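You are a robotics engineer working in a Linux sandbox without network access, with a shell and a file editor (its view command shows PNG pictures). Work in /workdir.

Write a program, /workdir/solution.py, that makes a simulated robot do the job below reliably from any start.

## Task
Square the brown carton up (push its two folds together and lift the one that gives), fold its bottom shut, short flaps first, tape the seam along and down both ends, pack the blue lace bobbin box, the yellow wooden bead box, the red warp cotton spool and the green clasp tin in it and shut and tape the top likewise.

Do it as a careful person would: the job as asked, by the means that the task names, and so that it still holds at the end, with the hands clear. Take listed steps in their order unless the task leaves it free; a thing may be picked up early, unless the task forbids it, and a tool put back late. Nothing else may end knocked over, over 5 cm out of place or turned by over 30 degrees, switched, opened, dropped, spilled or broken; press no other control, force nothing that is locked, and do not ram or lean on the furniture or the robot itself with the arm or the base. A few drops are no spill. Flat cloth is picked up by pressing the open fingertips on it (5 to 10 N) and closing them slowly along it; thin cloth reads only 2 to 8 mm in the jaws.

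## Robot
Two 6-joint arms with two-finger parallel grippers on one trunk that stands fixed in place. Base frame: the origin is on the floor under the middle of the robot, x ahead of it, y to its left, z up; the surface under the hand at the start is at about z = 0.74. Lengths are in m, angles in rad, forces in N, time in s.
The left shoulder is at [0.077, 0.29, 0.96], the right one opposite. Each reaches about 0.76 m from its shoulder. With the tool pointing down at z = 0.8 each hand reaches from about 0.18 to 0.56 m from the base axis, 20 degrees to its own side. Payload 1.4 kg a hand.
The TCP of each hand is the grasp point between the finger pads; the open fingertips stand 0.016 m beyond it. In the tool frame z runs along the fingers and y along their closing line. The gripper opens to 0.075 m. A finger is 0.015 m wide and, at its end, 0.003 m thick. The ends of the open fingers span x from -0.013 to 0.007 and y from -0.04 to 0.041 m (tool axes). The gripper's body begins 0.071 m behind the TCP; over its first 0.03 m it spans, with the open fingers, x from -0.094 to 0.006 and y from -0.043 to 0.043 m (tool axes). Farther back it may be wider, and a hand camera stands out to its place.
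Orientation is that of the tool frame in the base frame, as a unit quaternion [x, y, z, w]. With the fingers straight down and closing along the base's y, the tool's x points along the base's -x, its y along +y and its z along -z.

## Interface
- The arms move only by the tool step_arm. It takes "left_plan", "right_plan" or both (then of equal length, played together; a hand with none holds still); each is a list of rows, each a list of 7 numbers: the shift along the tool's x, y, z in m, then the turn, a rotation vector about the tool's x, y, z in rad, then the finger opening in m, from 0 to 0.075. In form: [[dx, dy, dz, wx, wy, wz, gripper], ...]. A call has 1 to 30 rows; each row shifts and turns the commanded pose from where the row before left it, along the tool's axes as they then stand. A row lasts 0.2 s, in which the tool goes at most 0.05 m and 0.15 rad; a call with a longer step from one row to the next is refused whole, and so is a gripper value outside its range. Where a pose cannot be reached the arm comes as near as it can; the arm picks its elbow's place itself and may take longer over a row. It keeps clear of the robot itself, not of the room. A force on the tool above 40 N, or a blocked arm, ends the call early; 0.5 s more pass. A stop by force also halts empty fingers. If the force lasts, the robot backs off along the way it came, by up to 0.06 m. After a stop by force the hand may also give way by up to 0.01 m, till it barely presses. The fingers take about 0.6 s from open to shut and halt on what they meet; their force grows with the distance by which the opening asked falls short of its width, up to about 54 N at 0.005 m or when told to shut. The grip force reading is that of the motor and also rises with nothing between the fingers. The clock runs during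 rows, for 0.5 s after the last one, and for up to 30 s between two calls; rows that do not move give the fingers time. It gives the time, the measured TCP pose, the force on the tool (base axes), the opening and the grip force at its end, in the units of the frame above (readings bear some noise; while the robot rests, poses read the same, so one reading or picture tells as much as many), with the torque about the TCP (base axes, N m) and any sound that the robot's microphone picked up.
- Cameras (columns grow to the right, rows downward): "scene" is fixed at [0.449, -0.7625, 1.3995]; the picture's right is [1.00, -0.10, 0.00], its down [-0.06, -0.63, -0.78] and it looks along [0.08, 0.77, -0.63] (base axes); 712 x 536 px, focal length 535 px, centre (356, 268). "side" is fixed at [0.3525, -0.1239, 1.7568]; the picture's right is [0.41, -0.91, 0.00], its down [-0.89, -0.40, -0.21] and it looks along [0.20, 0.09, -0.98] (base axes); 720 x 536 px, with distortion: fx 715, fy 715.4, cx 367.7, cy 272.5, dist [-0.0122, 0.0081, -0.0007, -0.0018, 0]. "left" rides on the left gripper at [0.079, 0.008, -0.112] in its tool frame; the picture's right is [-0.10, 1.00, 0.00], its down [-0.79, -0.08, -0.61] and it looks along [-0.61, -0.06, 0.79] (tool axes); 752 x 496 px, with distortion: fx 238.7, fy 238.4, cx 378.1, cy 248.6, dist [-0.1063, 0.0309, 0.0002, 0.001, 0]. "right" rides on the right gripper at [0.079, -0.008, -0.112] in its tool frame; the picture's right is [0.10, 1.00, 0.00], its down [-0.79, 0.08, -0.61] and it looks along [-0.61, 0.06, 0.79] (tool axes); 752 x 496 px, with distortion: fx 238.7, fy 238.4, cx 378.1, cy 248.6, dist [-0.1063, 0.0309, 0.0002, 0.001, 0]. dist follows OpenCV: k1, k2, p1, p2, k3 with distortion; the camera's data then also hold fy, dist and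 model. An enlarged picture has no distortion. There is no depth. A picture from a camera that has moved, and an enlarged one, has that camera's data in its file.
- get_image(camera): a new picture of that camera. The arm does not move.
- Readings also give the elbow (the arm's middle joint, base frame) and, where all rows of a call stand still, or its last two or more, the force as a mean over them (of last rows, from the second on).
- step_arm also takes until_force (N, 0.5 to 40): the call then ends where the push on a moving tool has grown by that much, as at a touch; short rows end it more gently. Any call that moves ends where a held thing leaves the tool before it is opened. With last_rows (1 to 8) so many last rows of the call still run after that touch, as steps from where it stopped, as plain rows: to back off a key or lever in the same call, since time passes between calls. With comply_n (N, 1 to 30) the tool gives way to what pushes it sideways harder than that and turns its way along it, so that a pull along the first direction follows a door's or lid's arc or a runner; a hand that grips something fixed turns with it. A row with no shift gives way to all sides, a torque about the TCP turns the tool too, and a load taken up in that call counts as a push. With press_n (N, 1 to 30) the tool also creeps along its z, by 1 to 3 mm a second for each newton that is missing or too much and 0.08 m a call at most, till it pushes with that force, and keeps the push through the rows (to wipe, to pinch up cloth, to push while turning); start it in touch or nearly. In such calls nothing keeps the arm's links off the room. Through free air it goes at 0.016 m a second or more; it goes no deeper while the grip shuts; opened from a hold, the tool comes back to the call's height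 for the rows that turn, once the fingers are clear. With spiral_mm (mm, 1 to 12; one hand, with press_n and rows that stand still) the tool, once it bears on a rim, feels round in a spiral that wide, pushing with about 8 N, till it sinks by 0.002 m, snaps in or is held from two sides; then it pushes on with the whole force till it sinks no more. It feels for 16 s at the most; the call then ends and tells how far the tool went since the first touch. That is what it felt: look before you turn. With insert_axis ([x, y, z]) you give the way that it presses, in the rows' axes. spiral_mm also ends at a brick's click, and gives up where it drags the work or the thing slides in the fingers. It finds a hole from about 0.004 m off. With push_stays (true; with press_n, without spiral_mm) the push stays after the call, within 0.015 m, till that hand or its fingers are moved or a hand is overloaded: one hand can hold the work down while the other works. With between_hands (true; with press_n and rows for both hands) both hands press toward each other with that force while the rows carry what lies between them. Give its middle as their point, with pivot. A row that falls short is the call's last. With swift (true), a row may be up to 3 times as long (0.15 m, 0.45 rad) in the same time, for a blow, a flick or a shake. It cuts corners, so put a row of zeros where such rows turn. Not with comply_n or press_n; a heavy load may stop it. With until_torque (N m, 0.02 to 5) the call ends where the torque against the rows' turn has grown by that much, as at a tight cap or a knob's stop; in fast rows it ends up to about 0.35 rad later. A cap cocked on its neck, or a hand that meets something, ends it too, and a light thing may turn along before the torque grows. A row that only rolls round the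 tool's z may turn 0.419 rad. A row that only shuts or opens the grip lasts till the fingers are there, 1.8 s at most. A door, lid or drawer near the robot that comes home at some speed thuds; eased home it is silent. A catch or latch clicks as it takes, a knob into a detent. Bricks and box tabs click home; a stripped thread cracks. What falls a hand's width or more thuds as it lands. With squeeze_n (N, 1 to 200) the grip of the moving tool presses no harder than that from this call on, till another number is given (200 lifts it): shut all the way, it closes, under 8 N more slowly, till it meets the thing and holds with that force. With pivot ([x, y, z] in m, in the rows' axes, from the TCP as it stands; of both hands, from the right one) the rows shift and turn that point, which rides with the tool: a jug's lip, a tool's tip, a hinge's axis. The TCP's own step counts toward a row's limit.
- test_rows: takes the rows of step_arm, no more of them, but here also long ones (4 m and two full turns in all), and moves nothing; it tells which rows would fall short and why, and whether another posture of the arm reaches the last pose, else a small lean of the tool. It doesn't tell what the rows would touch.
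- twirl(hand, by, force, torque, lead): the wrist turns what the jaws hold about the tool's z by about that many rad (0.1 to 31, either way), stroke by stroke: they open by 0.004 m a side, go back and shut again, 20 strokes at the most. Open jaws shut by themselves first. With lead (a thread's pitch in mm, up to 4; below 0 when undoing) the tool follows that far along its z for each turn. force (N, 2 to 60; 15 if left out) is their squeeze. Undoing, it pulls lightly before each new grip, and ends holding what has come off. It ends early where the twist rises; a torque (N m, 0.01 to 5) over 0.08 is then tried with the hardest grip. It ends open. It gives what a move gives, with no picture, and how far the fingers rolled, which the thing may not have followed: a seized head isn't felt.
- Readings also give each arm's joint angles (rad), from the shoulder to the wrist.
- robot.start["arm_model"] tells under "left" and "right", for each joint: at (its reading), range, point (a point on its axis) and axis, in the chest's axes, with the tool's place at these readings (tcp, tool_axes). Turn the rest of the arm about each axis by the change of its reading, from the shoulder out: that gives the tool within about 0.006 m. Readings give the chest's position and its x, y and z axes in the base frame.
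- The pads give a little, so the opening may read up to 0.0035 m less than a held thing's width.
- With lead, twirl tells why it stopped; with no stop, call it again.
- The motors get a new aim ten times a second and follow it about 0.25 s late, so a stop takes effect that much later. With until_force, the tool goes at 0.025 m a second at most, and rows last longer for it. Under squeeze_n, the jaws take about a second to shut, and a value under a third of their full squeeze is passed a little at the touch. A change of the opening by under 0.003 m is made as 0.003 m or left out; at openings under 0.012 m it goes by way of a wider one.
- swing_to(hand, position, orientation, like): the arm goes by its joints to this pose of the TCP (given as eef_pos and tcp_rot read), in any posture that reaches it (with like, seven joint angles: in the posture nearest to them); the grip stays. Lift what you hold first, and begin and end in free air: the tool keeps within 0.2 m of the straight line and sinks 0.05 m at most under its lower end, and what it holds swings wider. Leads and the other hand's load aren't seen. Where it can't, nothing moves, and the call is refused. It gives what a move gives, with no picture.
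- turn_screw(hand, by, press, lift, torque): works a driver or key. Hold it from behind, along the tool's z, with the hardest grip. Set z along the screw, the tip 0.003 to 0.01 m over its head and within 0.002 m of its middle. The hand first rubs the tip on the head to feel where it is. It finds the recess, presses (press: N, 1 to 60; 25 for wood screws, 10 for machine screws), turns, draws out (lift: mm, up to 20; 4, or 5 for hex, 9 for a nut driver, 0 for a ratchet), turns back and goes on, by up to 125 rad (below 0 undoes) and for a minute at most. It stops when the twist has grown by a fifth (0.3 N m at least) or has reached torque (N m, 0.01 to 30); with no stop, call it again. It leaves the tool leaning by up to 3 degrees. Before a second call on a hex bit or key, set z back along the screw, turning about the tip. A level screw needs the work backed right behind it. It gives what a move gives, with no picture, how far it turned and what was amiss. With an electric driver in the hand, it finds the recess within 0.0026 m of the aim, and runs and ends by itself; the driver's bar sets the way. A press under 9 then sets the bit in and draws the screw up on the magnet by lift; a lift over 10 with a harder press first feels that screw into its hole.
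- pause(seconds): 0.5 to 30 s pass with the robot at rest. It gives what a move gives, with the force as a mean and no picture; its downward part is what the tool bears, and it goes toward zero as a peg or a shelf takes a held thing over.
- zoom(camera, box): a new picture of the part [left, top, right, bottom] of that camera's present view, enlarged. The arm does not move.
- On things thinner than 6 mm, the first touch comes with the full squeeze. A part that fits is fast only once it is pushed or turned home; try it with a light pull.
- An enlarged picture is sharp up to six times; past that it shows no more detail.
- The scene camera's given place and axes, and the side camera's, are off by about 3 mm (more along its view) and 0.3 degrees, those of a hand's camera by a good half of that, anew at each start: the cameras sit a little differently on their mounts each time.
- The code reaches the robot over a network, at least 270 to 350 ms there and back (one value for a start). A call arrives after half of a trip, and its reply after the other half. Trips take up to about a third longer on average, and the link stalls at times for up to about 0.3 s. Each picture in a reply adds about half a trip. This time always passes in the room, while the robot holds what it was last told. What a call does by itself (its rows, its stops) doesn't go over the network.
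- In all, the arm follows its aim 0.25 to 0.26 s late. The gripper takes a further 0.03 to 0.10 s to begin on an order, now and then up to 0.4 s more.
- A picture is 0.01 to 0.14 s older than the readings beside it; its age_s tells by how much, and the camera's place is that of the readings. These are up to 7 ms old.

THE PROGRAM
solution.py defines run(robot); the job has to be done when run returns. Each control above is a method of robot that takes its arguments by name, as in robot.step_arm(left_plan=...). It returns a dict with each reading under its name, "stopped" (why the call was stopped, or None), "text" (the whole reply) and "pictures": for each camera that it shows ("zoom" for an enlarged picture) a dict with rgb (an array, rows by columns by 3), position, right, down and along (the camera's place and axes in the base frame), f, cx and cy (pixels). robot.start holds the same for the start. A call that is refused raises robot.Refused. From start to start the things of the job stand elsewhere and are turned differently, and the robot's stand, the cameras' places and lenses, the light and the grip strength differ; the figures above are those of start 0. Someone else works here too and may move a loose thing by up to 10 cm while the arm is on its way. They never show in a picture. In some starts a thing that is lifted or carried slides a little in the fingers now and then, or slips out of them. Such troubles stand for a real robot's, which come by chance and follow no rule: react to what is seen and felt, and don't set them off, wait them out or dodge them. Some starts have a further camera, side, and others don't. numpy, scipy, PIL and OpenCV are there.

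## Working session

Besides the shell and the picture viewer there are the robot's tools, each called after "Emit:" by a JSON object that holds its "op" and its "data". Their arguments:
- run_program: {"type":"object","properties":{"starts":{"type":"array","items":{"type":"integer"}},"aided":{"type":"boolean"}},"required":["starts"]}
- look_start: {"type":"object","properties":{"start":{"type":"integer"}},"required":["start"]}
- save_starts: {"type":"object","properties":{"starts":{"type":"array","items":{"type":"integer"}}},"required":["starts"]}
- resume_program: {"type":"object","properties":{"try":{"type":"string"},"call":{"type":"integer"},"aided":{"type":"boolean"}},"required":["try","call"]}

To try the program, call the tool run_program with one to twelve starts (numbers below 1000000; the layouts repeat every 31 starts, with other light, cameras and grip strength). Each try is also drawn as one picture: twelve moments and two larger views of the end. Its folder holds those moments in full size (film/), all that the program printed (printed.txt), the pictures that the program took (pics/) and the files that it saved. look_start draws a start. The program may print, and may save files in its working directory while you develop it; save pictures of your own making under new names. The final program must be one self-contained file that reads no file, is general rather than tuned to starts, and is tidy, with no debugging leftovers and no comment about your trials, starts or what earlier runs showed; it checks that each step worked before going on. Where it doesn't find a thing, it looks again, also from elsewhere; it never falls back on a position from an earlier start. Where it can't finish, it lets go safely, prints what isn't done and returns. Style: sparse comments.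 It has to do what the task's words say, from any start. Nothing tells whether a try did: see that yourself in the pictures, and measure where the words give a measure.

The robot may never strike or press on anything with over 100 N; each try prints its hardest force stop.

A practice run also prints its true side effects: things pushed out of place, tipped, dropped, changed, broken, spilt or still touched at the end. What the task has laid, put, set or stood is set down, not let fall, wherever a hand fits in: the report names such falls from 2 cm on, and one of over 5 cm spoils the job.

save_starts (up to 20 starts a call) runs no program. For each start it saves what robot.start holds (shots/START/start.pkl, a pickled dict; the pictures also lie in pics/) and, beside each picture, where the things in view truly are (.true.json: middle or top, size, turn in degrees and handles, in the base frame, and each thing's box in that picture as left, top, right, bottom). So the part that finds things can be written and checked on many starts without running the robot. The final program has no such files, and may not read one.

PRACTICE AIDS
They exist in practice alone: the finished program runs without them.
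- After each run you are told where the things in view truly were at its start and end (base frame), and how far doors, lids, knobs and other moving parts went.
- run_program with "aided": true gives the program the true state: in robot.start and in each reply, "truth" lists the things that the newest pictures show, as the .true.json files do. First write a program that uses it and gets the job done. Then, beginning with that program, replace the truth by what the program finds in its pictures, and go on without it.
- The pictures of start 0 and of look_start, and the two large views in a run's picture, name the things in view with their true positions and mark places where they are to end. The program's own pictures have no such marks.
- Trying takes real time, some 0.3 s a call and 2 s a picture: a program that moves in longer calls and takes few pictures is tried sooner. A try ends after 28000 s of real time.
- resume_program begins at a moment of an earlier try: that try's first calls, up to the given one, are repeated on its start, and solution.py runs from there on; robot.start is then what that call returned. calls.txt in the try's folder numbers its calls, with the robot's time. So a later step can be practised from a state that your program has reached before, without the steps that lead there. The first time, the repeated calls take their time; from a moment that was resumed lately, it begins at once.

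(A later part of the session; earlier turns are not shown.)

Emit:
{"op": "run_program", "data": {"starts": [100,101,102,103,104,105,106,107,108,109,110,111], "aided": false}}

```text
start 100: the program ran to its end; ended at 1185 s after 628 calls; force stops 0; side effects: none; picture: runs/081_start100/film.png
truly, at the start (base frame, m): blue lace bobbin box middle [0.33, 0.065, 0.754], turned -85.0 degrees; brown carton inside top [0.45, -0.15, 0.813], turned -90.0 degrees; yellow wooden bead box middle [0.613, 0.13, 0.758], turned 71.0 degrees; red warp cotton spool middle [0.526, -0.003, 0.761], turned 175.0 degrees; green clasp tin middle [0.459, 0.214, 0.757], turned 23.0 degrees; brown carton left bottom flap middle [0.413, -0.12, 0.747], turned to 0.0 degrees (shut 90.0, open 0.0); brown carton front bottom flap middle [0.41, -0.15, 0.741], turned to 0.0 degrees (shut 90.0, open 0.0); brown carton back bottom flap middle [0.409, -0.29, 0.75], turned to 0.0 degrees (shut 90.0, open 0.0); brown carton right bottom flap middle [0.413, -0.32, 0.744], turned to -0.0 degrees (shut 90.0, open 0.0); brown carton left wall middle [0.495, -0.12, 0.747], turned to 2.0 degrees (shut 90.0, open 0.0); brown carton back wall middle [0.495, -0.29, 0.75], turned to 178.0 degrees (shut 90.0, open 0.0); brown carton right wall middle [0.495, -0.32, 0.744], turned to 2.0 degrees (shut 90.0, open 0.0); brown carton left top flap middle [0.577, -0.12, 0.747], turned to 0.0 degrees (shut 90.0, open 0.0); door lever middle [0.189, 0.472, 1.021], turned to -0.0 degrees (shut 0.0, open 40.0); brown carton front top flap middle [0.58, -0.15, 0.741], turned to 0.0 degrees (shut 90.0, open 0.0); brown carton back top flap middle [0.58, -0.29, 0.75], turned to 0.0 degrees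 (shut 90.0, open 0.0)
truly, at the end (base frame, m): brown carton middle [0.473, -0.093, 0.791], turned -42.0 degrees; brown carton back top flap middle [0.403, -0.175, 0.841], turned to 90.2 degrees (shut 90.0, open 0.0); brown carton back wall middle [0.38, -0.201, 0.791], turned to 91.1 degrees (shut 90.0, open 0.0); brown carton right top flap middle [0.475, -0.191, 0.838], turned to 90.0 degrees (shut 90.0, open 0.0); brown carton left top flap middle [0.377, -0.103, 0.838], turned to 90.0 degrees (shut 90.0, open 0.0); brown carton left wall middle [0.35, -0.08, 0.791], turned to 88.9 degrees (shut 90.0, open 0.0); brown carton front top flap middle [0.45, -0.119, 0.841], turned to 90.3 degrees (shut 90.0, open 0.0); brown carton right wall middle [0.502, -0.215, 0.791], turned to 88.9 degrees (shut 90.0, open 0.0); brown carton back bottom flap middle [0.403, -0.175, 0.741], turned to 90.0 degrees (shut 90.0, open 0.0); red tape gun middle [0.515, -0.54, 0.769], turned 11.0 degrees; door lever middle [0.189, 0.472, 1.021], turned to -0.0 degrees (shut 0.0, open 40.0)
truly, parts that move: brown carton left bottom flap turns from 90 (shut) to 0 (open) degrees: 0 at the start, 0 to 157.7 on the way, 89.7 at the end; brown carton front bottom flap turns from 90 (shut) to 0 (open) degrees: 0 at the start, 0 to 90.5 on the way, 90 at the end; brown carton back bottom flap turns from 90 (shut) to 0 (open) degrees: 0 at the start, -30 to 90.4 on the way, 90 at the end; brown carton right bottom flap turns from 90 (shut) to 0 (open) degrees: -0 at the start, -0 to 159.7 on the way, 89.7 at the end; brown carton left wall turns from 90 (shut) to 0 (open) degrees: 2 at the start, 2 to 135 on the way, 88.9 at the end; brown carton back wall turns from 90 (shut) to 0 (open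) degrees: 178 at the start, 45 to 178 on the way, 91.1 at the end; brown carton right wall turns from 90 (shut) to 0 (open) degrees: 2 at the start, 2 to 135 on the way, 88.9 at the end; brown carton left top flap turns from 90 (shut) to 0 (open) degrees: 0 at the start, -88.3 to 141.2 on the way, 90 at the end
Setback: the gun slipped from the fingers

start 101: the program ran to its end; ended at 1036 s after 558 calls; force stops 0; side effects: none; picture: runs/081_start101/film.png
truly, at the start (base frame, m): brown carton middle [0.491, -0.04, 0.741], turned -117.0 degrees; blue lace bobbin box middle [0.475, 0.262, 0.754], turned -93.0 degrees; brown carton inside top [0.451, -0.02, 0.813], turned -117.0 degrees; yellow wooden bead box middle [0.574, 0.165, 0.758], turned -28.0 degrees; red warp cotton spool middle [0.676, 0.241, 0.761], turned -90.0 degrees; green clasp tin middle [0.421, 0.134, 0.757], turned 24.0 degrees; brown carton back bottom flap middle [0.351, -0.126, 0.75], turned to 0.0 degrees (shut 90.0, open 0.0); brown carton right bottom flap middle [0.341, -0.155, 0.744], turned to -0.0 degrees (shut 90.0, open 0.0); brown carton back wall middle [0.428, -0.165, 0.75], turned to 178.0 degrees (shut 90.0, open 0.0); brown carton right wall middle [0.414, -0.192, 0.744], turned to 2.0 degrees (shut 90.0, open 0.0); brown carton front bottom flap middle [0.414, -0.001, 0.741], turned to 0.0 degrees (shut 90.0, open 0.0); brown carton left bottom flap middle [0.431, 0.024, 0.747], turned to 0.0 degrees (shut 90.0, open 0.0); brown carton left wall middle [0.504, -0.013, 0.747], turned to 2.0 degrees (shut 90.0, open 0.0); brown carton back top flap middle [0.504, -0.203, 0.75], turned to 0.0 degrees (shut 90.0, open 0.0); brown carton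 right top flap middle [0.487, -0.228, 0.744], turned to -0.0 degrees (shut 90.0, open 0.0); brown carton front top flap middle [0.567, -0.078, 0.741], turned to 0.0 degrees (shut 90.0, open 0.0)
truly, at the end (base frame, m): brown carton middle [0.459, -0.106, 0.791], turned -38.0 degrees; brown carton back top flap middle [0.395, -0.192, 0.841], turned to 90.2 degrees (shut 90.0, open 0.0); brown carton back wall middle [0.373, -0.22, 0.791], turned to 91.2 degrees (shut 90.0, open 0.0); brown carton right top flap middle [0.468, -0.204, 0.838], turned to 90.0 degrees (shut 90.0, open 0.0); brown carton left top flap middle [0.364, -0.122, 0.838], turned to 90.0 degrees (shut 90.0, open 0.0); brown carton front top flap middle [0.437, -0.134, 0.841], turned to 90.3 degrees (shut 90.0, open 0.0); brown carton left wall middle [0.335, -0.101, 0.791], turned to 88.8 degrees (shut 90.0, open 0.0); brown carton right wall middle [0.496, -0.225, 0.791], turned to 88.8 degrees (shut 90.0, open 0.0); brown carton back bottom flap middle [0.395, -0.192, 0.741], turned to 90.0 degrees (shut 90.0, open 0.0); red tape gun middle [0.455, -0.441, 0.769], turned 22.0 degrees
truly, parts that move: brown carton back bottom flap turns from 90 (shut) to 0 (open) degrees: 0 at the start, -30.9 to 90.4 on the way, 90 at the end; brown carton right bottom flap turns from 90 (shut) to 0 (open) degrees: -0 at the start, -0 to 160 on the way, 89.7 at the end; brown carton back wall turns from 90 (shut) to 0 (open) degrees: 178 at the start, 45 to 178 on the way, 91.2 at the end; brown carton right wall turns from 90 (shut) to 0 (open) degrees: 2 at the start, 2 to 135 on the way, 88.8 at the end; brown carton front bottom flap turns from 90 (shut) to 0 (open) degrees: 0 at the start, 0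 to 90.5 on the way, 90.1 at the end; brown carton left bottom flap turns from 90 (shut) to 0 (open) degrees: 0 at the start, 0 to 158.4 on the way, 89.7 at the end; brown carton left wall turns from 90 (shut) to 0 (open) degrees: 2 at the start, 2 to 135 on the way, 88.8 at the end; brown carton back top flap turns from 90 (shut) to 0 (open) degrees: 0 at the start, -0.4 to 90.3 on the way, 90.2 at the end
Setback: the yellow wooden bead box has moved

start 102: the program ran to its end; ended at 1289 s after 706 calls; force stops 0; side effects: none; picture: runs/081_start102/film.png
truly, at the start (base frame, m): brown carton middle [0.418, -0.097, 0.741], turned -50.0 degrees; blue lace bobbin box middle [0.324, 0.104, 0.754], turned -13.0 degrees; brown carton inside top [0.383, -0.126, 0.813], turned -50.0 degrees; yellow wooden bead box middle [0.347, 0.186, 0.758], turned 14.0 degrees; red warp cotton spool middle [0.462, 0.129, 0.761], turned -90.0 degrees; green clasp tin middle [0.608, 0.032, 0.757], turned 39.0 degrees; brown carton left bottom flap middle [0.335, -0.126, 0.747], turned to 0.0 degrees (shut 90.0, open 0.0); brown carton front bottom flap middle [0.352, -0.152, 0.741], turned to 0.0 degrees (shut 90.0, open 0.0); brown carton left wall middle [0.398, -0.074, 0.747], turned to 2.0 degrees (shut 90.0, open 0.0); brown carton back bottom flap middle [0.442, -0.259, 0.75], turned to 0.0 degrees (shut 90.0, open 0.0); brown carton left top flap middle [0.461, -0.021, 0.747], turned to 0.0 degrees (shut 90.0, open 0.0); brown carton right bottom flap middle [0.464, -0.28, 0.744], turned to -0.0 degrees (shut 90.0, open 0.0); brown carton back wall middle [0.507, -0.204, 0.75], turned to 178.0 degrees (shut 90.0, open 0.0); brown carton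 front top flap middle [0.483, -0.042, 0.741], turned to 0.0 degrees (shut 90.0, open 0.0); brown carton back top flap middle [0.573, -0.15, 0.75], turned to 0.0 degrees (shut 90.0, open 0.0); red tape gun middle [0.488, -0.464, 0.769], turned 31.0 degrees
truly, at the end (base frame, m): brown carton middle [0.491, -0.084, 0.791], turned -44.0 degrees; brown carton back top flap middle [0.418, -0.163, 0.841], turned to 90.2 degrees (shut 90.0, open 0.0); brown carton back wall middle [0.393, -0.189, 0.791], turned to 91.2 degrees (shut 90.0, open 0.0); brown carton left top flap middle [0.395, -0.09, 0.838], turned to 90.0 degrees (shut 90.0, open 0.0); brown carton right top flap middle [0.489, -0.183, 0.838], turned to 90.0 degrees (shut 90.0, open 0.0); brown carton left wall middle [0.369, -0.065, 0.791], turned to 88.8 degrees (shut 90.0, open 0.0); brown carton front top flap middle [0.466, -0.109, 0.841], turned to 90.3 degrees (shut 90.0, open 0.0); brown carton right wall middle [0.515, -0.207, 0.791], turned to 88.8 degrees (shut 90.0, open 0.0); red tape gun middle [0.492, -0.465, 0.769], turned 32.0 degrees
truly, parts that move: brown carton left bottom flap turns from 90 (shut) to 0 (open) degrees: 0 at the start, -0.1 to 158.7 on the way, 89.8 at the end; brown carton front bottom flap turns from 90 (shut) to 0 (open) degrees: 0 at the start, 0 to 90.5 on the way, 90 at the end; brown carton left wall turns from 90 (shut) to 0 (open) degrees: 2 at the start, 2 to 135 on the way, 88.8 at the end; brown carton back bottom flap turns from 90 (shut) to 0 (open) degrees: 0 at the start, -30.7 to 90.4 on the way, 90 at the end; brown carton left top flap turns from 90 (shut) to 0 (open) degrees: 0 at the start, -90.7 to 141.3 on the way, 90 at the end; brown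 carton right bottom flap turns from 90 (shut) to 0 (open) degrees: -0 at the start, -0 to 160.8 on the way, 89.7 at the end; brown carton back wall turns from 90 (shut) to 0 (open) degrees: 178 at the start, 45 to 178 on the way, 91.2 at the end; brown carton front top flap turns from 90 (shut) to 0 (open) degrees: 0 at the start, -1.6 to 90.4 on the way, 90.3 at the end
Setback: the green clasp tin has moved
Setback: a long flap stays up
Setback: the tape does not cover the seam and both ends

start 103: the program ran to its end; ended at 1054 s after 554 calls; force stops 0; side effects: none; picture: runs/081_start103/film.png
truly, at the start (base frame, m): brown carton middle [0.409, -0.129, 0.741], turned -75.0 degrees; blue lace bobbin box middle [0.423, 0.158, 0.754], turned -23.0 degrees; brown carton inside top [0.366, -0.14, 0.813], turned -75.0 degrees; yellow wooden bead box middle [0.478, 0.045, 0.758], turned 31.0 degrees; red warp cotton spool middle [0.62, 0.122, 0.761], turned -64.0 degrees; green clasp tin middle [0.659, 0.024, 0.757], turned -102.0 degrees; brown carton front bottom flap middle [0.327, -0.151, 0.741], turned to 0.0 degrees (shut 90.0, open 0.0); brown carton left bottom flap middle [0.322, -0.121, 0.747], turned to 0.0 degrees (shut 90.0, open 0.0); brown carton back bottom flap middle [0.363, -0.286, 0.75], turned to 0.0 degrees (shut 90.0, open 0.0); brown carton left wall middle [0.402, -0.1, 0.747], turned to 2.0 degrees (shut 90.0, open 0.0); brown carton back wall middle [0.445, -0.264, 0.75], turned to 178.0 degrees (shut 90.0, open 0.0); brown carton right bottom flap middle [0.374, -0.314, 0.744], turned to -0.0 degrees (shut 90.0, open 0.0); brown carton right wall middle [0.453, -0.293, 0.744], turned to 2.0 degrees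 (shut 90.0, open 0.0); brown carton front top flap middle [0.492, -0.107, 0.741], turned to 0.0 degrees (shut 90.0, open 0.0); brown carton left top flap middle [0.481, -0.079, 0.747], turned to 0.0 degrees (shut 90.0, open 0.0); brown carton back top flap middle [0.528, -0.242, 0.75], turned to 0.0 degrees (shut 90.0, open 0.0)
truly, at the end (base frame, m): brown carton middle [0.473, -0.101, 0.791], turned -41.0 degrees; brown carton back top flap middle [0.406, -0.185, 0.841], turned to 90.3 degrees (shut 90.0, open 0.0); brown carton back wall middle [0.382, -0.212, 0.791], turned to 91.6 degrees (shut 90.0, open 0.0); brown carton right top flap middle [0.477, -0.2, 0.838], turned to 90.0 degrees (shut 90.0, open 0.0); brown carton left top flap middle [0.378, -0.113, 0.838], turned to 90.0 degrees (shut 90.0, open 0.0); brown carton front top flap middle [0.45, -0.128, 0.841], turned to 90.3 degrees (shut 90.0, open 0.0); brown carton left wall middle [0.35, -0.09, 0.791], turned to 88.4 degrees (shut 90.0, open 0.0); brown carton right wall middle [0.505, -0.223, 0.791], turned to 88.4 degrees (shut 90.0, open 0.0); red tape gun middle [0.482, -0.506, 0.769], turned 28.0 degrees; carton leaflet middle [0.782, -0.258, 0.873], turned -93.0 degrees
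truly, parts that move: brown carton front bottom flap turns from 90 (shut) to 0 (open) degrees: 0 at the start, 0 to 90.5 on the way, 90 at the end; brown carton left bottom flap turns from 90 (shut) to 0 (open) degrees: 0 at the start, 0 to 159.7 on the way, 89.7 at the end; brown carton back bottom flap turns from 90 (shut) to 0 (open) degrees: 0 at the start, -31 to 90.4 on the way, 90 at the end; brown carton left wall turns from 90 (shut) to 0 (open) degrees: 2 at the start, 2 to 135 on the way, 88.4 at the end; brown carton back wall turns from 90 (shut) to 0 (open) degrees: 178 at the start, 45 to 178 on the way, 91.6 at the end; brown carton right bottom flap turns from 90 (shut) to 0 (open) degrees: -0 at the start, -0 to 159.3 on the way, 89.7 at the end; brown carton right wall turns from 90 (shut) to 0 (open) degrees: 2 at the start, 2 to 135 on the way, 88.4 at the end; brown carton front top flap turns from 90 (shut) to 0 (open) degrees: 0 at the start, -4.5 to 90.3 on the way, 90.3 at the end

start 104: the program ran to its end; ended at 1217 s after 639 calls; force stops 0; side effects: none; picture: runs/081_start104/film.png
truly, at the start (base frame, m): brown carton middle [0.347, -0.068, 0.741], turned -62.0 degrees; blue lace bobbin box middle [0.335, 0.132, 0.754], turned 88.0 degrees; brown carton inside top [0.308, -0.089, 0.813], turned -62.0 degrees; yellow wooden bead box middle [0.514, 0.153, 0.758], turned -101.0 degrees; red warp cotton spool middle [0.409, 0.252, 0.761], turned -138.0 degrees; green clasp tin middle [0.43, 0.094, 0.757], turned -116.0 degrees; brown carton left bottom flap middle [0.261, -0.08, 0.747], turned to 0.0 degrees (shut 90.0, open 0.0); brown carton front bottom flap middle [0.272, -0.108, 0.741], turned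 to 0.0 degrees (shut 90.0, open 0.0); brown carton left wall middle [0.333, -0.041, 0.747], turned to 2.0 degrees (shut 90.0, open 0.0); brown carton back bottom flap middle [0.338, -0.231, 0.75], turned to 0.0 degrees (shut 90.0, open 0.0); brown carton back wall middle [0.413, -0.191, 0.75], turned to 178.0 degrees (shut 90.0, open 0.0); brown carton left top flap middle [0.405, -0.002, 0.747], turned to 0.0 degrees (shut 90.0, open 0.0); brown carton front top flap middle [0.423, -0.027, 0.741], turned to 0.0 degrees (shut 90.0, open 0.0); brown carton right bottom flap middle [0.355, -0.256, 0.744], turned to -0.0 degrees (shut 90.0, open 0.0); brown carton right wall middle [0.428, -0.218, 0.744], turned to 2.0 degrees (shut 90.0, open 0.0); brown carton back top flap middle [0.489, -0.151, 0.75], turned to 0.0 degrees (shut 90.0, open 0.0)
truly, at the end (base frame, m): brown carton middle [0.473, -0.088, 0.791], turned -43.0 degrees; brown carton back top flap middle [0.401, -0.167, 0.841], turned to 90.2 degrees (shut 90.0, open 0.0); brown carton back wall middle [0.376, -0.193, 0.791], turned to 90.7 degrees (shut 90.0, open 0.0); brown carton right top flap middle [0.473, -0.186, 0.838], turned to 90.0 degrees (shut 90.0, open 0.0); brown carton left top flap middle [0.377, -0.095, 0.838], turned to 90.0 degrees (shut 90.0, open 0.0); brown carton left wall middle [0.351, -0.071, 0.791], turned to 89.3 degrees (shut 90.0, open 0.0); brown carton front top flap middle [0.449, -0.114, 0.841], turned to 90.3 degrees (shut 90.0, open 0.0); brown carton right wall middle [0.499, -0.21, 0.791], turned to 89.3 degrees (shut 90.0, open 0.0); red tape gun middle [0.524, -0.482, 0.769], turned -7.0 degrees; carton leaflet middle [0.723, -0.141, 0.873], turned -96.0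 degrees
truly, parts that move: brown carton left bottom flap turns from 90 (shut) to 0 (open) degrees: 0 at the start, -0.1 to 158.9 on the way, 89.7 at the end; brown carton front bottom flap turns from 90 (shut) to 0 (open) degrees: 0 at the start, 0 to 90.5 on the way, 90 at the end; brown carton left wall turns from 90 (shut) to 0 (open) degrees: 2 at the start, 2 to 135 on the way, 89.3 at the end; brown carton back bottom flap turns from 90 (shut) to 0 (open) degrees: 0 at the start, -29.6 to 90.4 on the way, 90 at the end; brown carton back wall turns from 90 (shut) to 0 (open) degrees: 178 at the start, 45 to 178 on the way, 90.7 at the end; brown carton left top flap turns from 90 (shut) to 0 (open) degrees: 0 at the start, -90.3 to 141.3 on the way, 90 at the end; brown carton front top flap turns from 90 (shut) to 0 (open) degrees: 0 at the start, -3.2 to 90.4 on the way, 90.3 at the end; brown carton right bottom flap turns from 90 (shut) to 0 (open) degrees: -0 at the start, -0 to 161.3 on the way, 89.7 at the end
Setback: it found no way there; nothing moved
Setback: it found no way there; nothing moved
Setback: the fingers missed the green clasp tin
Setback: the green clasp tin has moved

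start 105: the program ran to its end; ended at 1120 s after 614 calls; force stops 0; side effects: none; picture: runs/081_start105/film.png
truly, at the start (base frame, m): blue lace bobbin box middle [0.635, 0.043, 0.754], turned -128.0 degrees; brown carton inside top [0.422, -0.126, 0.813], turned -104.0 degrees; yellow wooden bead box middle [0.52, 0.067, 0.758], turned 40.0 degrees; red warp cotton spool middle [0.631, 0.24, 0.761], turned 159.0 degrees; green clasp tin middle [0.492, 0.278, 0.757], turned 159.0 degrees; brown carton back bottom flap middle [0.348, -0.252, 0.75], turned to 0.0 degrees (shut 90.0, open 0.0); brown carton front bottom flap middle [0.382, -0.116, 0.741], turned to 0.0 degrees (shut 90.0, open 0.0); brown carton left bottom flap middle [0.393, -0.088, 0.747], turned to 0.0 degrees (shut 90.0, open 0.0); brown carton right bottom flap middle [0.344, -0.282, 0.744], turned to -0.0 degrees (shut 90.0, open 0.0); brown carton back wall middle [0.43, -0.273, 0.75], turned to 178.0 degrees (shut 90.0, open 0.0); brown carton left wall middle [0.472, -0.108, 0.747], turned to 2.0 degrees (shut 90.0, open 0.0); brown carton right wall middle [0.423, -0.302, 0.744], turned to 2.0 degrees (shut 90.0, open 0.0); brown carton back top flap middle [0.513, -0.294, 0.75], turned to 0.0 degrees (shut 90.0, open 0.0); brown carton front top flap middle [0.548, -0.158, 0.741], turned to 0.0 degrees (shut 90.0, open 0.0); brown carton left top flap middle [0.552, -0.128, 0.747], turned to 0.0 degrees (shut 90.0, open 0.0); brown carton right top flap middle [0.503, -0.322, 0.744], turned to -0.0 degrees (shut 90.0, open 0.0)
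truly, at the end (base frame, m): brown carton middle [0.465, -0.102, 0.791], turned -38.0 degrees; brown carton inside top [0.421, -0.159, 0.747], turned -38.0 degrees; brown carton back top flap middle [0.401, -0.189, 0.841], turned to 90.2 degrees (shut 90.0, open 0.0); brown carton back wall middle [0.379, -0.217, 0.791], turned to 91.0 degrees (shut 90.0, open 0.0); brown carton right top flap middle [0.474, -0.201, 0.838], turned to 90.0 degrees (shut 90.0, open 0.0); brown carton left top flap middle [0.37, -0.118, 0.838], turned to 90.0 degrees (shut 90.0, open 0.0); brown carton front top flap middle [0.443, -0.13, 0.841], turned to 90.3 degrees (shut 90.0, open 0.0); brown carton left wall middle [0.342, -0.097, 0.791], turned to 89.0 degrees (shut 90.0, open 0.0); brown carton right wall middle [0.502, -0.222, 0.791], turned to 89.0 degrees (shut 90.0, open 0.0); brown carton back bottom flap middle [0.401, -0.189, 0.742], turned to 90.0 degrees (shut 90.0, open 0.0); red tape gun middle [0.554, -0.534, 0.769], turned -11.0 degrees
truly, parts that move: brown carton back bottom flap turns from 90 (shut) to 0 (open) degrees: 0 at the start, -30 to 90.4 on the way, 90 at the end; brown carton front bottom flap turns from 90 (shut) to 0 (open) degrees: 0 at the start, 0 to 90.5 on the way, 90 at the end; brown carton left bottom flap turns from 90 (shut) to 0 (open) degrees: 0 at the start, 0 to 158.2 on the way, 89.7 at the end; brown carton right bottom flap turns from 90 (shut) to 0 (open) degrees: -0 at the start, -0 to 159.4 on the way, 89.7 at the end; brown carton back wall turns from 90 (shut) to 0 (open) degrees: 178 at the start, 45 to 178 on the way, 91 at the end; brown carton left wall turns from 90 (shut) to 0 (open) degrees: 2 at the start, 2 to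 135 on the way, 89 at the end; brown carton right wall turns from 90 (shut) to 0 (open) degrees: 2 at the start, 2 to 135 on the way, 89 at the end; brown carton back top flap turns from 90 (shut) to 0 (open) degrees: 0 at the start, -0.4 to 90.4 on the way, 90.2 at the end
Setback: the yellow wooden bead box has moved

start 106: the program ran to its end; ended at 903 s after 482 calls; force stops 0; side effects: none; picture: runs/081_start106/film.png
truly, at the start (base frame, m): blue lace bobbin box middle [0.739, 0.235, 0.754], turned -136.0 degrees; brown carton inside top [0.44, -0.012, 0.813], turned -96.0 degrees; yellow wooden bead box middle [0.546, 0.379, 0.758], turned 141.0 degrees; red warp cotton spool middle [0.361, 0.244, 0.761], turned 152.0 degrees; green clasp tin middle [0.569, 0.167, 0.757], turned -127.0 degrees; brown carton front bottom flap middle [0.399, -0.008, 0.741], turned to 0.0 degrees (shut 90.0, open 0.0); brown carton left bottom flap middle [0.406, 0.022, 0.747], turned to 0.0 degrees (shut 90.0, open 0.0); brown carton back bottom flap middle [0.385, -0.147, 0.75], turned to 0.0 degrees (shut 90.0, open 0.0); brown carton right bottom flap middle [0.386, -0.177, 0.744], turned to -0.0 degrees (shut 90.0, open 0.0); brown carton left wall middle [0.487, 0.014, 0.747], turned to 2.0 degrees (shut 90.0, open 0.0); brown carton back wall middle [0.47, -0.155, 0.75], turned to 178.0 degrees (shut 90.0, open 0.0); brown carton right wall middle [0.467, -0.185, 0.744], turned to 2.0 degrees (shut 90.0, open 0.0); brown carton left top flap middle [0.569, 0.006, 0.747], turned to 0.0 degrees (shut 90.0, open 0.0); brown carton front top flap middle [0.569, -0.025, 0.741], turned to 0.0 degrees (shut 90.0, open 0.0); brown carton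 back top flap middle [0.555, -0.164, 0.75], turned to 0.0 degrees (shut 90.0, open 0.0); brown carton right top flap middle [0.549, -0.193, 0.744], turned to -0.0 degrees (shut 90.0, open 0.0)
truly, at the end (base frame, m): brown carton middle [0.514, -0.177, 0.791], turned -83.0 degrees; blue lace bobbin box middle [0.759, 0.224, 0.754], turned -134.0 degrees; brown carton inside top [0.443, -0.185, 0.747], turned -83.0 degrees; yellow wooden bead box middle [0.546, 0.379, 0.758], turned 141.0 degrees; red warp cotton spool middle [0.361, 0.244, 0.761], turned 152.0 degrees; green clasp tin middle [0.645, 0.173, 0.758], turned -128.0 degrees; brown carton back top flap middle [0.373, -0.2, 0.877], turned to 1.3 degrees (shut 90.0, open 0.0); brown carton right top flap middle [0.46, -0.315, 0.862], turned to -46.5 degrees (shut 90.0, open 0.0); brown carton back wall middle [0.372, -0.2, 0.791], turned to 92.7 degrees (shut 90.0, open 0.0); brown carton front top flap middle [0.514, -0.177, 0.877], turned to -0.2 degrees (shut 90.0, open 0.0); brown carton right wall middle [0.455, -0.289, 0.791], turned to 87.3 degrees (shut 90.0, open 0.0); brown carton left top flap middle [0.426, -0.061, 0.862], turned to -47.8 degrees (shut 90.0, open 0.0); brown carton right bottom flap middle [0.449, -0.254, 0.745], turned to 90.0 degrees (shut 90.0, open 0.0); brown carton back bottom flap middle [0.408, -0.196, 0.742], turned to 90.1 degrees (shut 90.0, open 0.0); brown carton left wall middle [0.431, -0.087, 0.791], turned to 87.3 degrees (shut 90.0, open 0.0); brown carton front bottom flap middle [0.478, -0.181, 0.742], turned to 90.3 degrees (shut 90.0, open 0.0)
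truly, parts that move: brown carton front bottom flap turns from 90 (shut) to 0 (open) degrees: 0 at the start, 0 to 90.5 on the way, 90.3 at the end; brown carton left bottom flap turns from 90 (shut) to 0 (open) degrees: 0 at the start, 0 to 158.1 on the way, 92.3 at the end; brown carton back bottom flap turns from 90 (shut) to 0 (open) degrees: 0 at the start, -29.7 to 90.4 on the way, 90.1 at the end; brown carton right bottom flap turns from 90 (shut) to 0 (open) degrees: -0 at the start, -0 to 159.8 on the way, 90 at the end; brown carton left wall turns from 90 (shut) to 0 (open) degrees: 2 at the start, 2 to 135 on the way, 87.3 at the end; brown carton back wall turns from 90 (shut) to 0 (open) degrees: 178 at the start, 45 to 178 on the way, 92.7 at the end; brown carton right wall turns from 90 (shut) to 0 (open) degrees: 2 at the start, 2 to 135 on the way, 87.3 at the end; brown carton left top flap turns from 90 (shut) to 0 (open) degrees: 0 at the start, -91.2 to 5.7 on the way, -47.8 at the end
Setback: the fingers missed the blue lace bobbin box
Setback: the blue lace bobbin box has moved
Setback: the fingers missed the blue lace bobbin box
Setback: the blue lace bobbin box has moved
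Setback: the blue lace bobbin box has moved
Setback: the blue lace bobbin box has moved
Setback: the blue lace bobbin box has moved
Setback: the blue lace bobbin box has moved
Setback: the blue lace bobbin box has moved
Setback: the blue lace bobbin box has moved
Setback: the blue lace bobbin box has moved
Setback: the blue lace bobbin box has moved
Not done (the blue lace bobbin box has moved): pack the blue lace bobbin box; pack the yellow wooden bead box; pack the red warp cotton spool; pack the green clasp tin; fold the top shut; tape the top; put the tape gun back

start 107: the program ran to its end; ended at 1067 s after 574 calls; force stops 0; side effects: none; picture: runs/081_start107/film.png
truly, at the start (base frame, m): blue lace bobbin box middle [0.426, 0.106, 0.754], turned 13.0 degrees; brown carton inside top [0.474, -0.077, 0.813], turned -91.0 degrees; yellow wooden bead box middle [0.544, 0.108, 0.758], turned -75.0 degrees; red warp cotton spool middle [0.702, 0.193, 0.761], turned -1.0 degrees; green clasp tin middle [0.417, 0.202, 0.757], turned 7.0 degrees; brown carton back bottom flap middle [0.432, -0.216, 0.75], turned to 0.0 degrees (shut 90.0, open 0.0); brown carton front bottom flap middle [0.433, -0.077, 0.741], turned to 0.0 degrees (shut 90.0, open 0.0); brown carton left bottom flap middle [0.437, -0.046, 0.747], turned to 0.0 degrees (shut 90.0, open 0.0); brown carton right bottom flap middle [0.435, -0.247, 0.744], turned to -0.0 degrees (shut 90.0, open 0.0); brown carton back wall middle [0.517, -0.217, 0.75], turned to 178.0 degrees (shut 90.0, open 0.0); brown carton left wall middle [0.519, -0.047, 0.747], turned to 2.0 degrees (shut 90.0, open 0.0); brown carton right wall middle [0.517, -0.247, 0.744], turned to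 2.0 degrees (shut 90.0, open 0.0); brown carton back top flap middle [0.603, -0.218, 0.75], turned to 0.0 degrees (shut 90.0, open 0.0); brown carton front top flap middle [0.604, -0.078, 0.741], turned to 0.0 degrees (shut 90.0, open 0.0); brown carton left top flap middle [0.601, -0.048, 0.747], turned to 0.0 degrees (shut 90.0, open 0.0); brown carton right top flap middle [0.599, -0.248, 0.744], turned to -0.0 degrees (shut 90.0, open 0.0)
truly, at the end (base frame, m): brown carton middle [0.47, -0.109, 0.791], turned -36.0 degrees; brown carton back top flap middle [0.408, -0.197, 0.841], turned to 90.1 degrees (shut 90.0, open 0.0); brown carton back wall middle [0.387, -0.225, 0.791], turned to 90.8 degrees (shut 90.0, open 0.0); brown carton right top flap middle [0.482, -0.206, 0.838], turned to 90.0 degrees (shut 90.0, open 0.0); brown carton left top flap middle [0.375, -0.128, 0.838], turned to 90.0 degrees (shut 90.0, open 0.0); brown carton front top flap middle [0.449, -0.137, 0.841], turned to 90.3 degrees (shut 90.0, open 0.0); brown carton left wall middle [0.346, -0.107, 0.791], turned to 89.2 degrees (shut 90.0, open 0.0); brown carton right wall middle [0.511, -0.227, 0.791], turned to 89.2 degrees (shut 90.0, open 0.0); brown carton back bottom flap middle [0.408, -0.197, 0.741], turned to 90.0 degrees (shut 90.0, open 0.0); red tape gun middle [0.619, -0.441, 0.769], turned -1.0 degrees
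truly, parts that move: brown carton back bottom flap turns from 90 (shut) to 0 (open) degrees: 0 at the start, -29.8 to 90.4 on the way, 90 at the end; brown carton front bottom flap turns from 90 (shut) to 0 (open) degrees: 0 at the start, 0 to 90.5 on the way, 90 at the end; brown carton left bottom flap turns from 90 (shut) to 0 (open) degrees: 0 at the start, 0 to 160.1 on the way, 89.7 at the end; brown carton right bottom flap turns from 90 (shut) to 0 (open) degrees: -0 at the start, -0 to 160.8 on the way, 89.7 at the end; brown carton back wall turns from 90 (shut) to 0 (open) degrees: 178 at the start, 45 to 178 on the way, 90.8 at the end; brown carton left wall turns from 90 (shut) to 0 (open) degrees: 2 at the start, 2 to 135 on the way, 89.2 at the end; brown carton right wall turns from 90 (shut) to 0 (open) degrees: 2 at the start, 2 to 135 on the way, 89.2 at the end; brown carton back top flap turns from 90 (shut) to 0 (open) degrees: 0 at the start, -0.5 to 90.3 on the way, 90.1 at the end

start 108: the program ran to its end; ended at 1011 s after 545 calls; force stops 0; side effects: none; picture: runs/081_start108/film.png
truly, at the start (base frame, m): blue lace bobbin box middle [0.312, 0.173, 0.754], turned 81.0 degrees; brown carton inside top [0.427, -0.061, 0.813], turned -108.0 degrees; yellow wooden bead box middle [0.592, 0.195, 0.758], turned -84.0 degrees; red warp cotton spool middle [0.422, 0.131, 0.761], turned -64.0 degrees; green clasp tin middle [0.52, 0.215, 0.757], turned -103.0 degrees; brown carton back bottom flap middle [0.345, -0.182, 0.75], turned to 0.0 degrees (shut 90.0, open 0.0); brown carton right bottom flap middle [0.339, -0.212, 0.744], turned to -0.0 degrees (shut 90.0, open 0.0); brown carton front bottom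 flap middle [0.388, -0.049, 0.741], turned to 0.0 degrees (shut 90.0, open 0.0); brown carton left bottom flap middle [0.4, -0.021, 0.747], turned to 0.0 degrees (shut 90.0, open 0.0); brown carton back wall middle [0.426, -0.208, 0.75], turned to 178.0 degrees (shut 90.0, open 0.0); brown carton right wall middle [0.417, -0.237, 0.744], turned to 2.0 degrees (shut 90.0, open 0.0); brown carton left wall middle [0.478, -0.047, 0.747], turned to 2.0 degrees (shut 90.0, open 0.0); brown carton back top flap middle [0.507, -0.235, 0.75], turned to 0.0 degrees (shut 90.0, open 0.0); brown carton right top flap middle [0.495, -0.262, 0.744], turned to -0.0 degrees (shut 90.0, open 0.0); brown carton front top flap middle [0.55, -0.101, 0.741], turned to 0.0 degrees (shut 90.0, open 0.0); brown carton left top flap middle [0.556, -0.072, 0.747], turned to 0.0 degrees (shut 90.0, open 0.0)
truly, at the end (base frame, m): brown carton middle [0.464, -0.107, 0.791], turned -39.0 degrees; brown carton back top flap middle [0.398, -0.192, 0.841], turned to 90.2 degrees (shut 90.0, open 0.0); brown carton back wall middle [0.375, -0.219, 0.791], turned to 90.7 degrees (shut 90.0, open 0.0); brown carton right top flap middle [0.471, -0.205, 0.838], turned to 90.0 degrees (shut 90.0, open 0.0); brown carton left top flap middle [0.369, -0.121, 0.838], turned to 90.0 degrees (shut 90.0, open 0.0); brown carton front top flap middle [0.442, -0.135, 0.841], turned to 90.3 degrees (shut 90.0, open 0.0); brown carton left wall middle [0.341, -0.099, 0.791], turned to 89.3 degrees (shut 90.0, open 0.0); brown carton right wall middle [0.499, -0.227, 0.791], turned to 89.3 degrees (shut 90.0, open 0.0); brown carton back bottom flap middle [0.398, -0.192, 0.741], turned to 90.0 degrees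 (shut 90.0, open 0.0); red tape gun middle [0.464, -0.487, 0.769], turned 10.0 degrees
truly, parts that move: brown carton back bottom flap turns from 90 (shut) to 0 (open) degrees: 0 at the start, -29.6 to 90.4 on the way, 90 at the end; brown carton right bottom flap turns from 90 (shut) to 0 (open) degrees: -0 at the start, -0 to 158.5 on the way, 89.7 at the end; brown carton front bottom flap turns from 90 (shut) to 0 (open) degrees: 0 at the start, 0 to 90.5 on the way, 90 at the end; brown carton left bottom flap turns from 90 (shut) to 0 (open) degrees: 0 at the start, 0 to 158 on the way, 89.7 at the end; brown carton back wall turns from 90 (shut) to 0 (open) degrees: 178 at the start, 45 to 178 on the way, 90.7 at the end; brown carton right wall turns from 90 (shut) to 0 (open) degrees: 2 at the start, 2 to 135 on the way, 89.3 at the end; brown carton left wall turns from 90 (shut) to 0 (open) degrees: 2 at the start, 2 to 135 on the way, 89.3 at the end; brown carton back top flap turns from 90 (shut) to 0 (open) degrees: 0 at the start, -0.8 to 90.3 on the way, 90.2 at the end
Setback: the red warp cotton spool has moved

start 109: the program ran to its end; ended at 1110 s after 602 calls; force stops 0; side effects: none; picture: runs/081_start109/film.png
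truly, at the start (base frame, m): blue lace bobbin box middle [0.455, 0.167, 0.754], turned -130.0 degrees; brown carton inside top [0.469, -0.103, 0.813], turned -94.0 degrees; yellow wooden bead box middle [0.603, 0.169, 0.758], turned -123.0 degrees; red warp cotton spool middle [0.616, 0.296, 0.761], turned 109.0 degrees; green clasp tin middle [0.603, 0.075, 0.757], turned -155.0 degrees; brown carton front bottom flap middle [0.429, -0.1, 0.741], turned to 0.0 degrees (shut 90.0, open 0.0); brown carton left bottom flap middle [0.434, -0.07, 0.747], turned to 0.0 degrees (shut 90.0, open 0.0); brown carton back bottom flap middle [0.419, -0.239, 0.75], turned to 0.0 degrees (shut 90.0, open 0.0); brown carton left wall middle [0.516, -0.076, 0.747], turned to 2.0 degrees (shut 90.0, open 0.0); brown carton back wall middle [0.504, -0.245, 0.75], turned to 178.0 degrees (shut 90.0, open 0.0); brown carton left top flap middle [0.598, -0.082, 0.747], turned to 0.0 degrees (shut 90.0, open 0.0); door lever middle [0.239, 0.522, 1.021], turned to -0.0 degrees (shut 0.0, open 40.0); brown carton front top flap middle [0.599, -0.112, 0.741], turned to 0.0 degrees (shut 90.0, open 0.0); brown carton back top flap middle [0.589, -0.252, 0.75], turned to 0.0 degrees (shut 90.0, open 0.0)
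truly, at the end (base frame, m): brown carton middle [0.502, -0.075, 0.791], turned -33.0 degrees; brown carton back top flap middle [0.446, -0.168, 0.841], turned to 90.2 degrees (shut 90.0, open 0.0); brown carton back wall middle [0.427, -0.197, 0.791], turned to 91.6 degrees (shut 90.0, open 0.0); brown carton left top flap middle [0.41, -0.099, 0.838], turned to 90.0 degrees (shut 90.0, open 0.0); brown carton left wall middle [0.379, -0.081, 0.791], turned to 88.4 degrees (shut 90.0, open 0.0); brown carton front top flap middle [0.483, -0.105, 0.841], turned to 90.3 degrees (shut 90.0, open 0.0); brown carton right top flap middle [0.519, -0.173, 0.838], turned to 90.0 degrees (shut 90.0, open 0.0); brown carton right wall middle [0.55, -0.192, 0.791], turned to 88.4 degrees (shut 90.0, open 0.0); red tape gun middle [0.616, -0.471, 0.769], turned 16.0 degrees
truly, parts that move: brown carton front bottom flap turns from 90 (shut) to 0 (open) degrees: 0 at the start, 0 to 90.5 on the way, 90 at the end; brown carton left bottom flap turns from 90 (shut) to 0 (open) degrees: 0 at the start, -0.1 to 157.9 on the way, 89.7 at the end; brown carton back bottom flap turns from 90 (shut) to 0 (open) degrees: 0 at the start, -30.1 to 90.4 on the way, 90 at the end; brown carton left wall turns from 90 (shut) to 0 (open) degrees: 2 at the start, 2 to 135 on the way, 88.4 at the end; brown carton back wall turns from 90 (shut) to 0 (open) degrees: 178 at the start, 45 to 178 on the way, 91.6 at the end; brown carton left top flap turns from 90 (shut) to 0 (open) degrees: 0 at the start, -89.2 to 141.2 on the way, 90 at the end; door lever turns from 0 (shut) to 40 (open) degrees: -0 at the start, -0 to -0 on the way, -0 at the end; brown carton front top flap turns from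 90 (shut) to 0 (open) degrees: 0 at the start, -3.4 to 90.3 on the way, 90.3 at the end
Setback: the blue lace bobbin box has moved

start 110: the program ran to its end; ended at 1364 s after 745 calls; force stops 0; side effects: none; picture: runs/081_start110/film.png
truly, at the start (base frame, m): brown carton middle [0.387, -0.157, 0.741], turned -65.0 degrees; blue lace bobbin box middle [0.375, 0.101, 0.754], turned 76.0 degrees; brown carton inside top [0.346, -0.176, 0.813], turned -65.0 degrees; yellow wooden bead box middle [0.484, 0.027, 0.758], turned -54.0 degrees; red warp cotton spool middle [0.619, -0.105, 0.761], turned -52.0 degrees; green clasp tin middle [0.545, 0.135, 0.757], turned 13.0 degrees; brown carton back bottom flap middle [0.369, -0.32, 0.75], turned to 0.0 degrees (shut 90.0, open 0.0); brown carton back wall middle [0.446, -0.283, 0.75], turned to 178.0 degrees (shut 90.0, open 0.0); brown carton right bottom flap middle [0.385, -0.345, 0.744], turned to -0.0 degrees (shut 90.0, open 0.0); brown carton right wall middle [0.459, -0.311, 0.744], turned to 2.0 degrees (shut 90.0, open 0.0); brown carton front bottom flap middle [0.309, -0.193, 0.741], turned to 0.0 degrees (shut 90.0, open 0.0); brown carton left bottom flap middle [0.3, -0.164, 0.747], turned to 0.0 degrees (shut 90.0, open 0.0); brown carton left wall middle [0.374, -0.129, 0.747], turned to 2.0 degrees (shut 90.0, open 0.0); brown carton back top flap middle [0.523, -0.247, 0.75], turned to 0.0 degrees (shut 90.0, open 0.0); brown carton right top flap middle [0.533, -0.276, 0.744], turned to -0.0 degrees (shut 90.0, open 0.0); brown carton front top flap middle [0.464, -0.12, 0.741], turned to 0.0 degrees (shut 90.0, open 0.0)
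truly, at the end (base frame, m): brown carton middle [0.467, -0.095, 0.791], turned -40.0 degrees; brown carton back top flap middle [0.399, -0.179, 0.841], turned to 90.3 degrees (shut 90.0, open 0.0); brown carton back wall middle [0.376, -0.206, 0.791], turned to 90.8 degrees (shut 90.0, open 0.0); brown carton right top flap middle [0.472, -0.194, 0.838], turned to 90.0 degrees (shut 90.0, open 0.0); brown carton left top flap middle [0.371, -0.108, 0.838], turned to 90.0 degrees (shut 90.0, open 0.0); brown carton left wall middle [0.343, -0.086, 0.791], turned to 89.2 degrees (shut 90.0, open 0.0); brown carton front top flap middle [0.444, -0.123, 0.841], turned to 90.3 degrees (shut 90.0, open 0.0); brown carton right wall middle [0.499, -0.216, 0.791], turned to 89.2 degrees (shut 90.0, open 0.0); red tape gun middle [0.468, -0.503, 0.769], turned 16.0 degrees
truly, parts that move: brown carton back bottom flap turns from 90 (shut) to 0 (open) degrees: 0 at the start, -29.8 to 90.4 on the way, 90 at the end; brown carton back wall turns from 90 (shut) to 0 (open) degrees: 178 at the start, 45 to 178 on the way, 90.8 at the end; brown carton right bottom flap turns from 90 (shut) to 0 (open) degrees: -0 at the start, -0 to 160.6 on the way, 89.7 at the end; brown carton right wall turns from 90 (shut) to 0 (open) degrees: 2 at the start, 2 to 135 on the way, 89.2 at the end; brown carton front bottom flap turns from 90 (shut) to 0 (open) degrees: 0 at the start, 0 to 90.4 on the way, 90 at the end; brown carton left bottom flap turns from 90 (shut) to 0 (open) degrees: 0 at the start, 0 to 157.3 on the way, 89.7 at the end; brown carton left wall turns from 90 (shut) to 0 (open) degrees: 2 at the start, 2 to 135 on the way, 89.2 at the end; brown carton back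 top flap turns from 90 (shut) to 0 (open) degrees: 0 at the start, -0.8 to 90.3 on the way, 90.3 at the end
Setback: a long flap stays up
Setback: the gun slipped from the fingers
Setback: the tape gun does not come to its place

start 111: the program ran to its end; ended at 1161 s after 628 calls; force stops 0; side effects: none; picture: runs/081_start111/film.png
truly, at the start (base frame, m): blue lace bobbin box middle [0.358, 0.071, 0.754], turned 94.0 degrees; brown carton inside top [0.516, -0.147, 0.813], turned -149.0 degrees; yellow wooden bead box middle [0.582, 0.017, 0.758], turned 20.0 degrees; red warp cotton spool middle [0.544, 0.128, 0.761], turned -39.0 degrees; green clasp tin middle [0.407, 0.189, 0.757], turned -77.0 degrees; brown carton right bottom flap middle [0.351, -0.202, 0.744], turned to -0.0 degrees (shut 90.0, open 0.0); brown carton back bottom flap middle [0.375, -0.183, 0.75], turned to 0.0 degrees (shut 90.0, open 0.0); brown carton right wall middle [0.393, -0.272, 0.744], turned to 2.0 degrees (shut 90.0, open 0.0); brown carton back wall middle [0.419, -0.257, 0.75], turned to 178.0 degrees (shut 90.0, open 0.0); brown carton right top flap middle [0.435, -0.343, 0.744], turned to -0.0 degrees (shut 90.0, open 0.0); brown carton back top flap middle [0.462, -0.33, 0.75], turned to 0.0 degrees (shut 90.0, open 0.0); brown carton front bottom flap middle [0.495, -0.112, 0.741], turned to 0.0 degrees (shut 90.0, open 0.0); brown carton left bottom flap middle [0.523, -0.1, 0.747], turned to 0.0 degrees (shut 90.0, open 0.0); brown carton left wall middle [0.565, -0.17, 0.747], turned to 2.0 degrees (shut 90.0, open 0.0); brown carton front top flap middle [0.583, -0.259, 0.741], turned to 0.0 degrees (shut 90.0, open 0.0);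 brown carton left top flap middle [0.607, -0.241, 0.747], turned to 0.0 degrees (shut 90.0, open 0.0)
truly, at the end (base frame, m): brown carton middle [0.466, -0.111, 0.791], turned -40.0 degrees; brown carton back top flap middle [0.399, -0.195, 0.841], turned to 90.2 degrees (shut 90.0, open 0.0); brown carton back wall middle [0.376, -0.222, 0.791], turned to 91.0 degrees (shut 90.0, open 0.0); brown carton right top flap middle [0.472, -0.209, 0.838], turned to 90.0 degrees (shut 90.0, open 0.0); brown carton left top flap middle [0.371, -0.123, 0.838], turned to 90.0 degrees (shut 90.0, open 0.0); brown carton front top flap middle [0.444, -0.138, 0.841], turned to 90.3 degrees (shut 90.0, open 0.0); brown carton left wall middle [0.343, -0.101, 0.791], turned to 89.0 degrees (shut 90.0, open 0.0); brown carton right wall middle [0.499, -0.231, 0.791], turned to 89.0 degrees (shut 90.0, open 0.0); brown carton back bottom flap middle [0.399, -0.195, 0.741], turned to 90.0 degrees (shut 90.0, open 0.0); red tape gun middle [0.531, -0.468, 0.769], turned 32.0 degrees
truly, parts that move: brown carton right bottom flap turns from 90 (shut) to 0 (open) degrees: -0 at the start, -0 to 160.8 on the way, 89.7 at the end; brown carton back bottom flap turns from 90 (shut) to 0 (open) degrees: 0 at the start, -30.2 to 90.4 on the way, 90 at the end; brown carton right wall turns from 90 (shut) to 0 (open) degrees: 2 at the start, 2 to 135 on the way, 89 at the end; brown carton back wall turns from 90 (shut) to 0 (open) degrees: 178 at the start, 45 to 178 on the way, 91 at the end; brown carton right top flap turns from 90 (shut) to 0 (open) degrees: -0 at the start, -87.3 to 142.3 on the way, 90 at the end; brown carton back top flap turns from 90 (shut) to 0 (open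) degrees: 0 at the start, -0.5 to 90.3 on the way, 90.2 at the end; brown carton front bottom flap turns from 90 (shut) to 0 (open) degrees: 0 at the start, 0 to 90.5 on the way, 90 at the end; brown carton left bottom flap turns from 90 (shut) to 0 (open) degrees: 0 at the start, 0 to 159.7 on the way, 89.7 at the end
```

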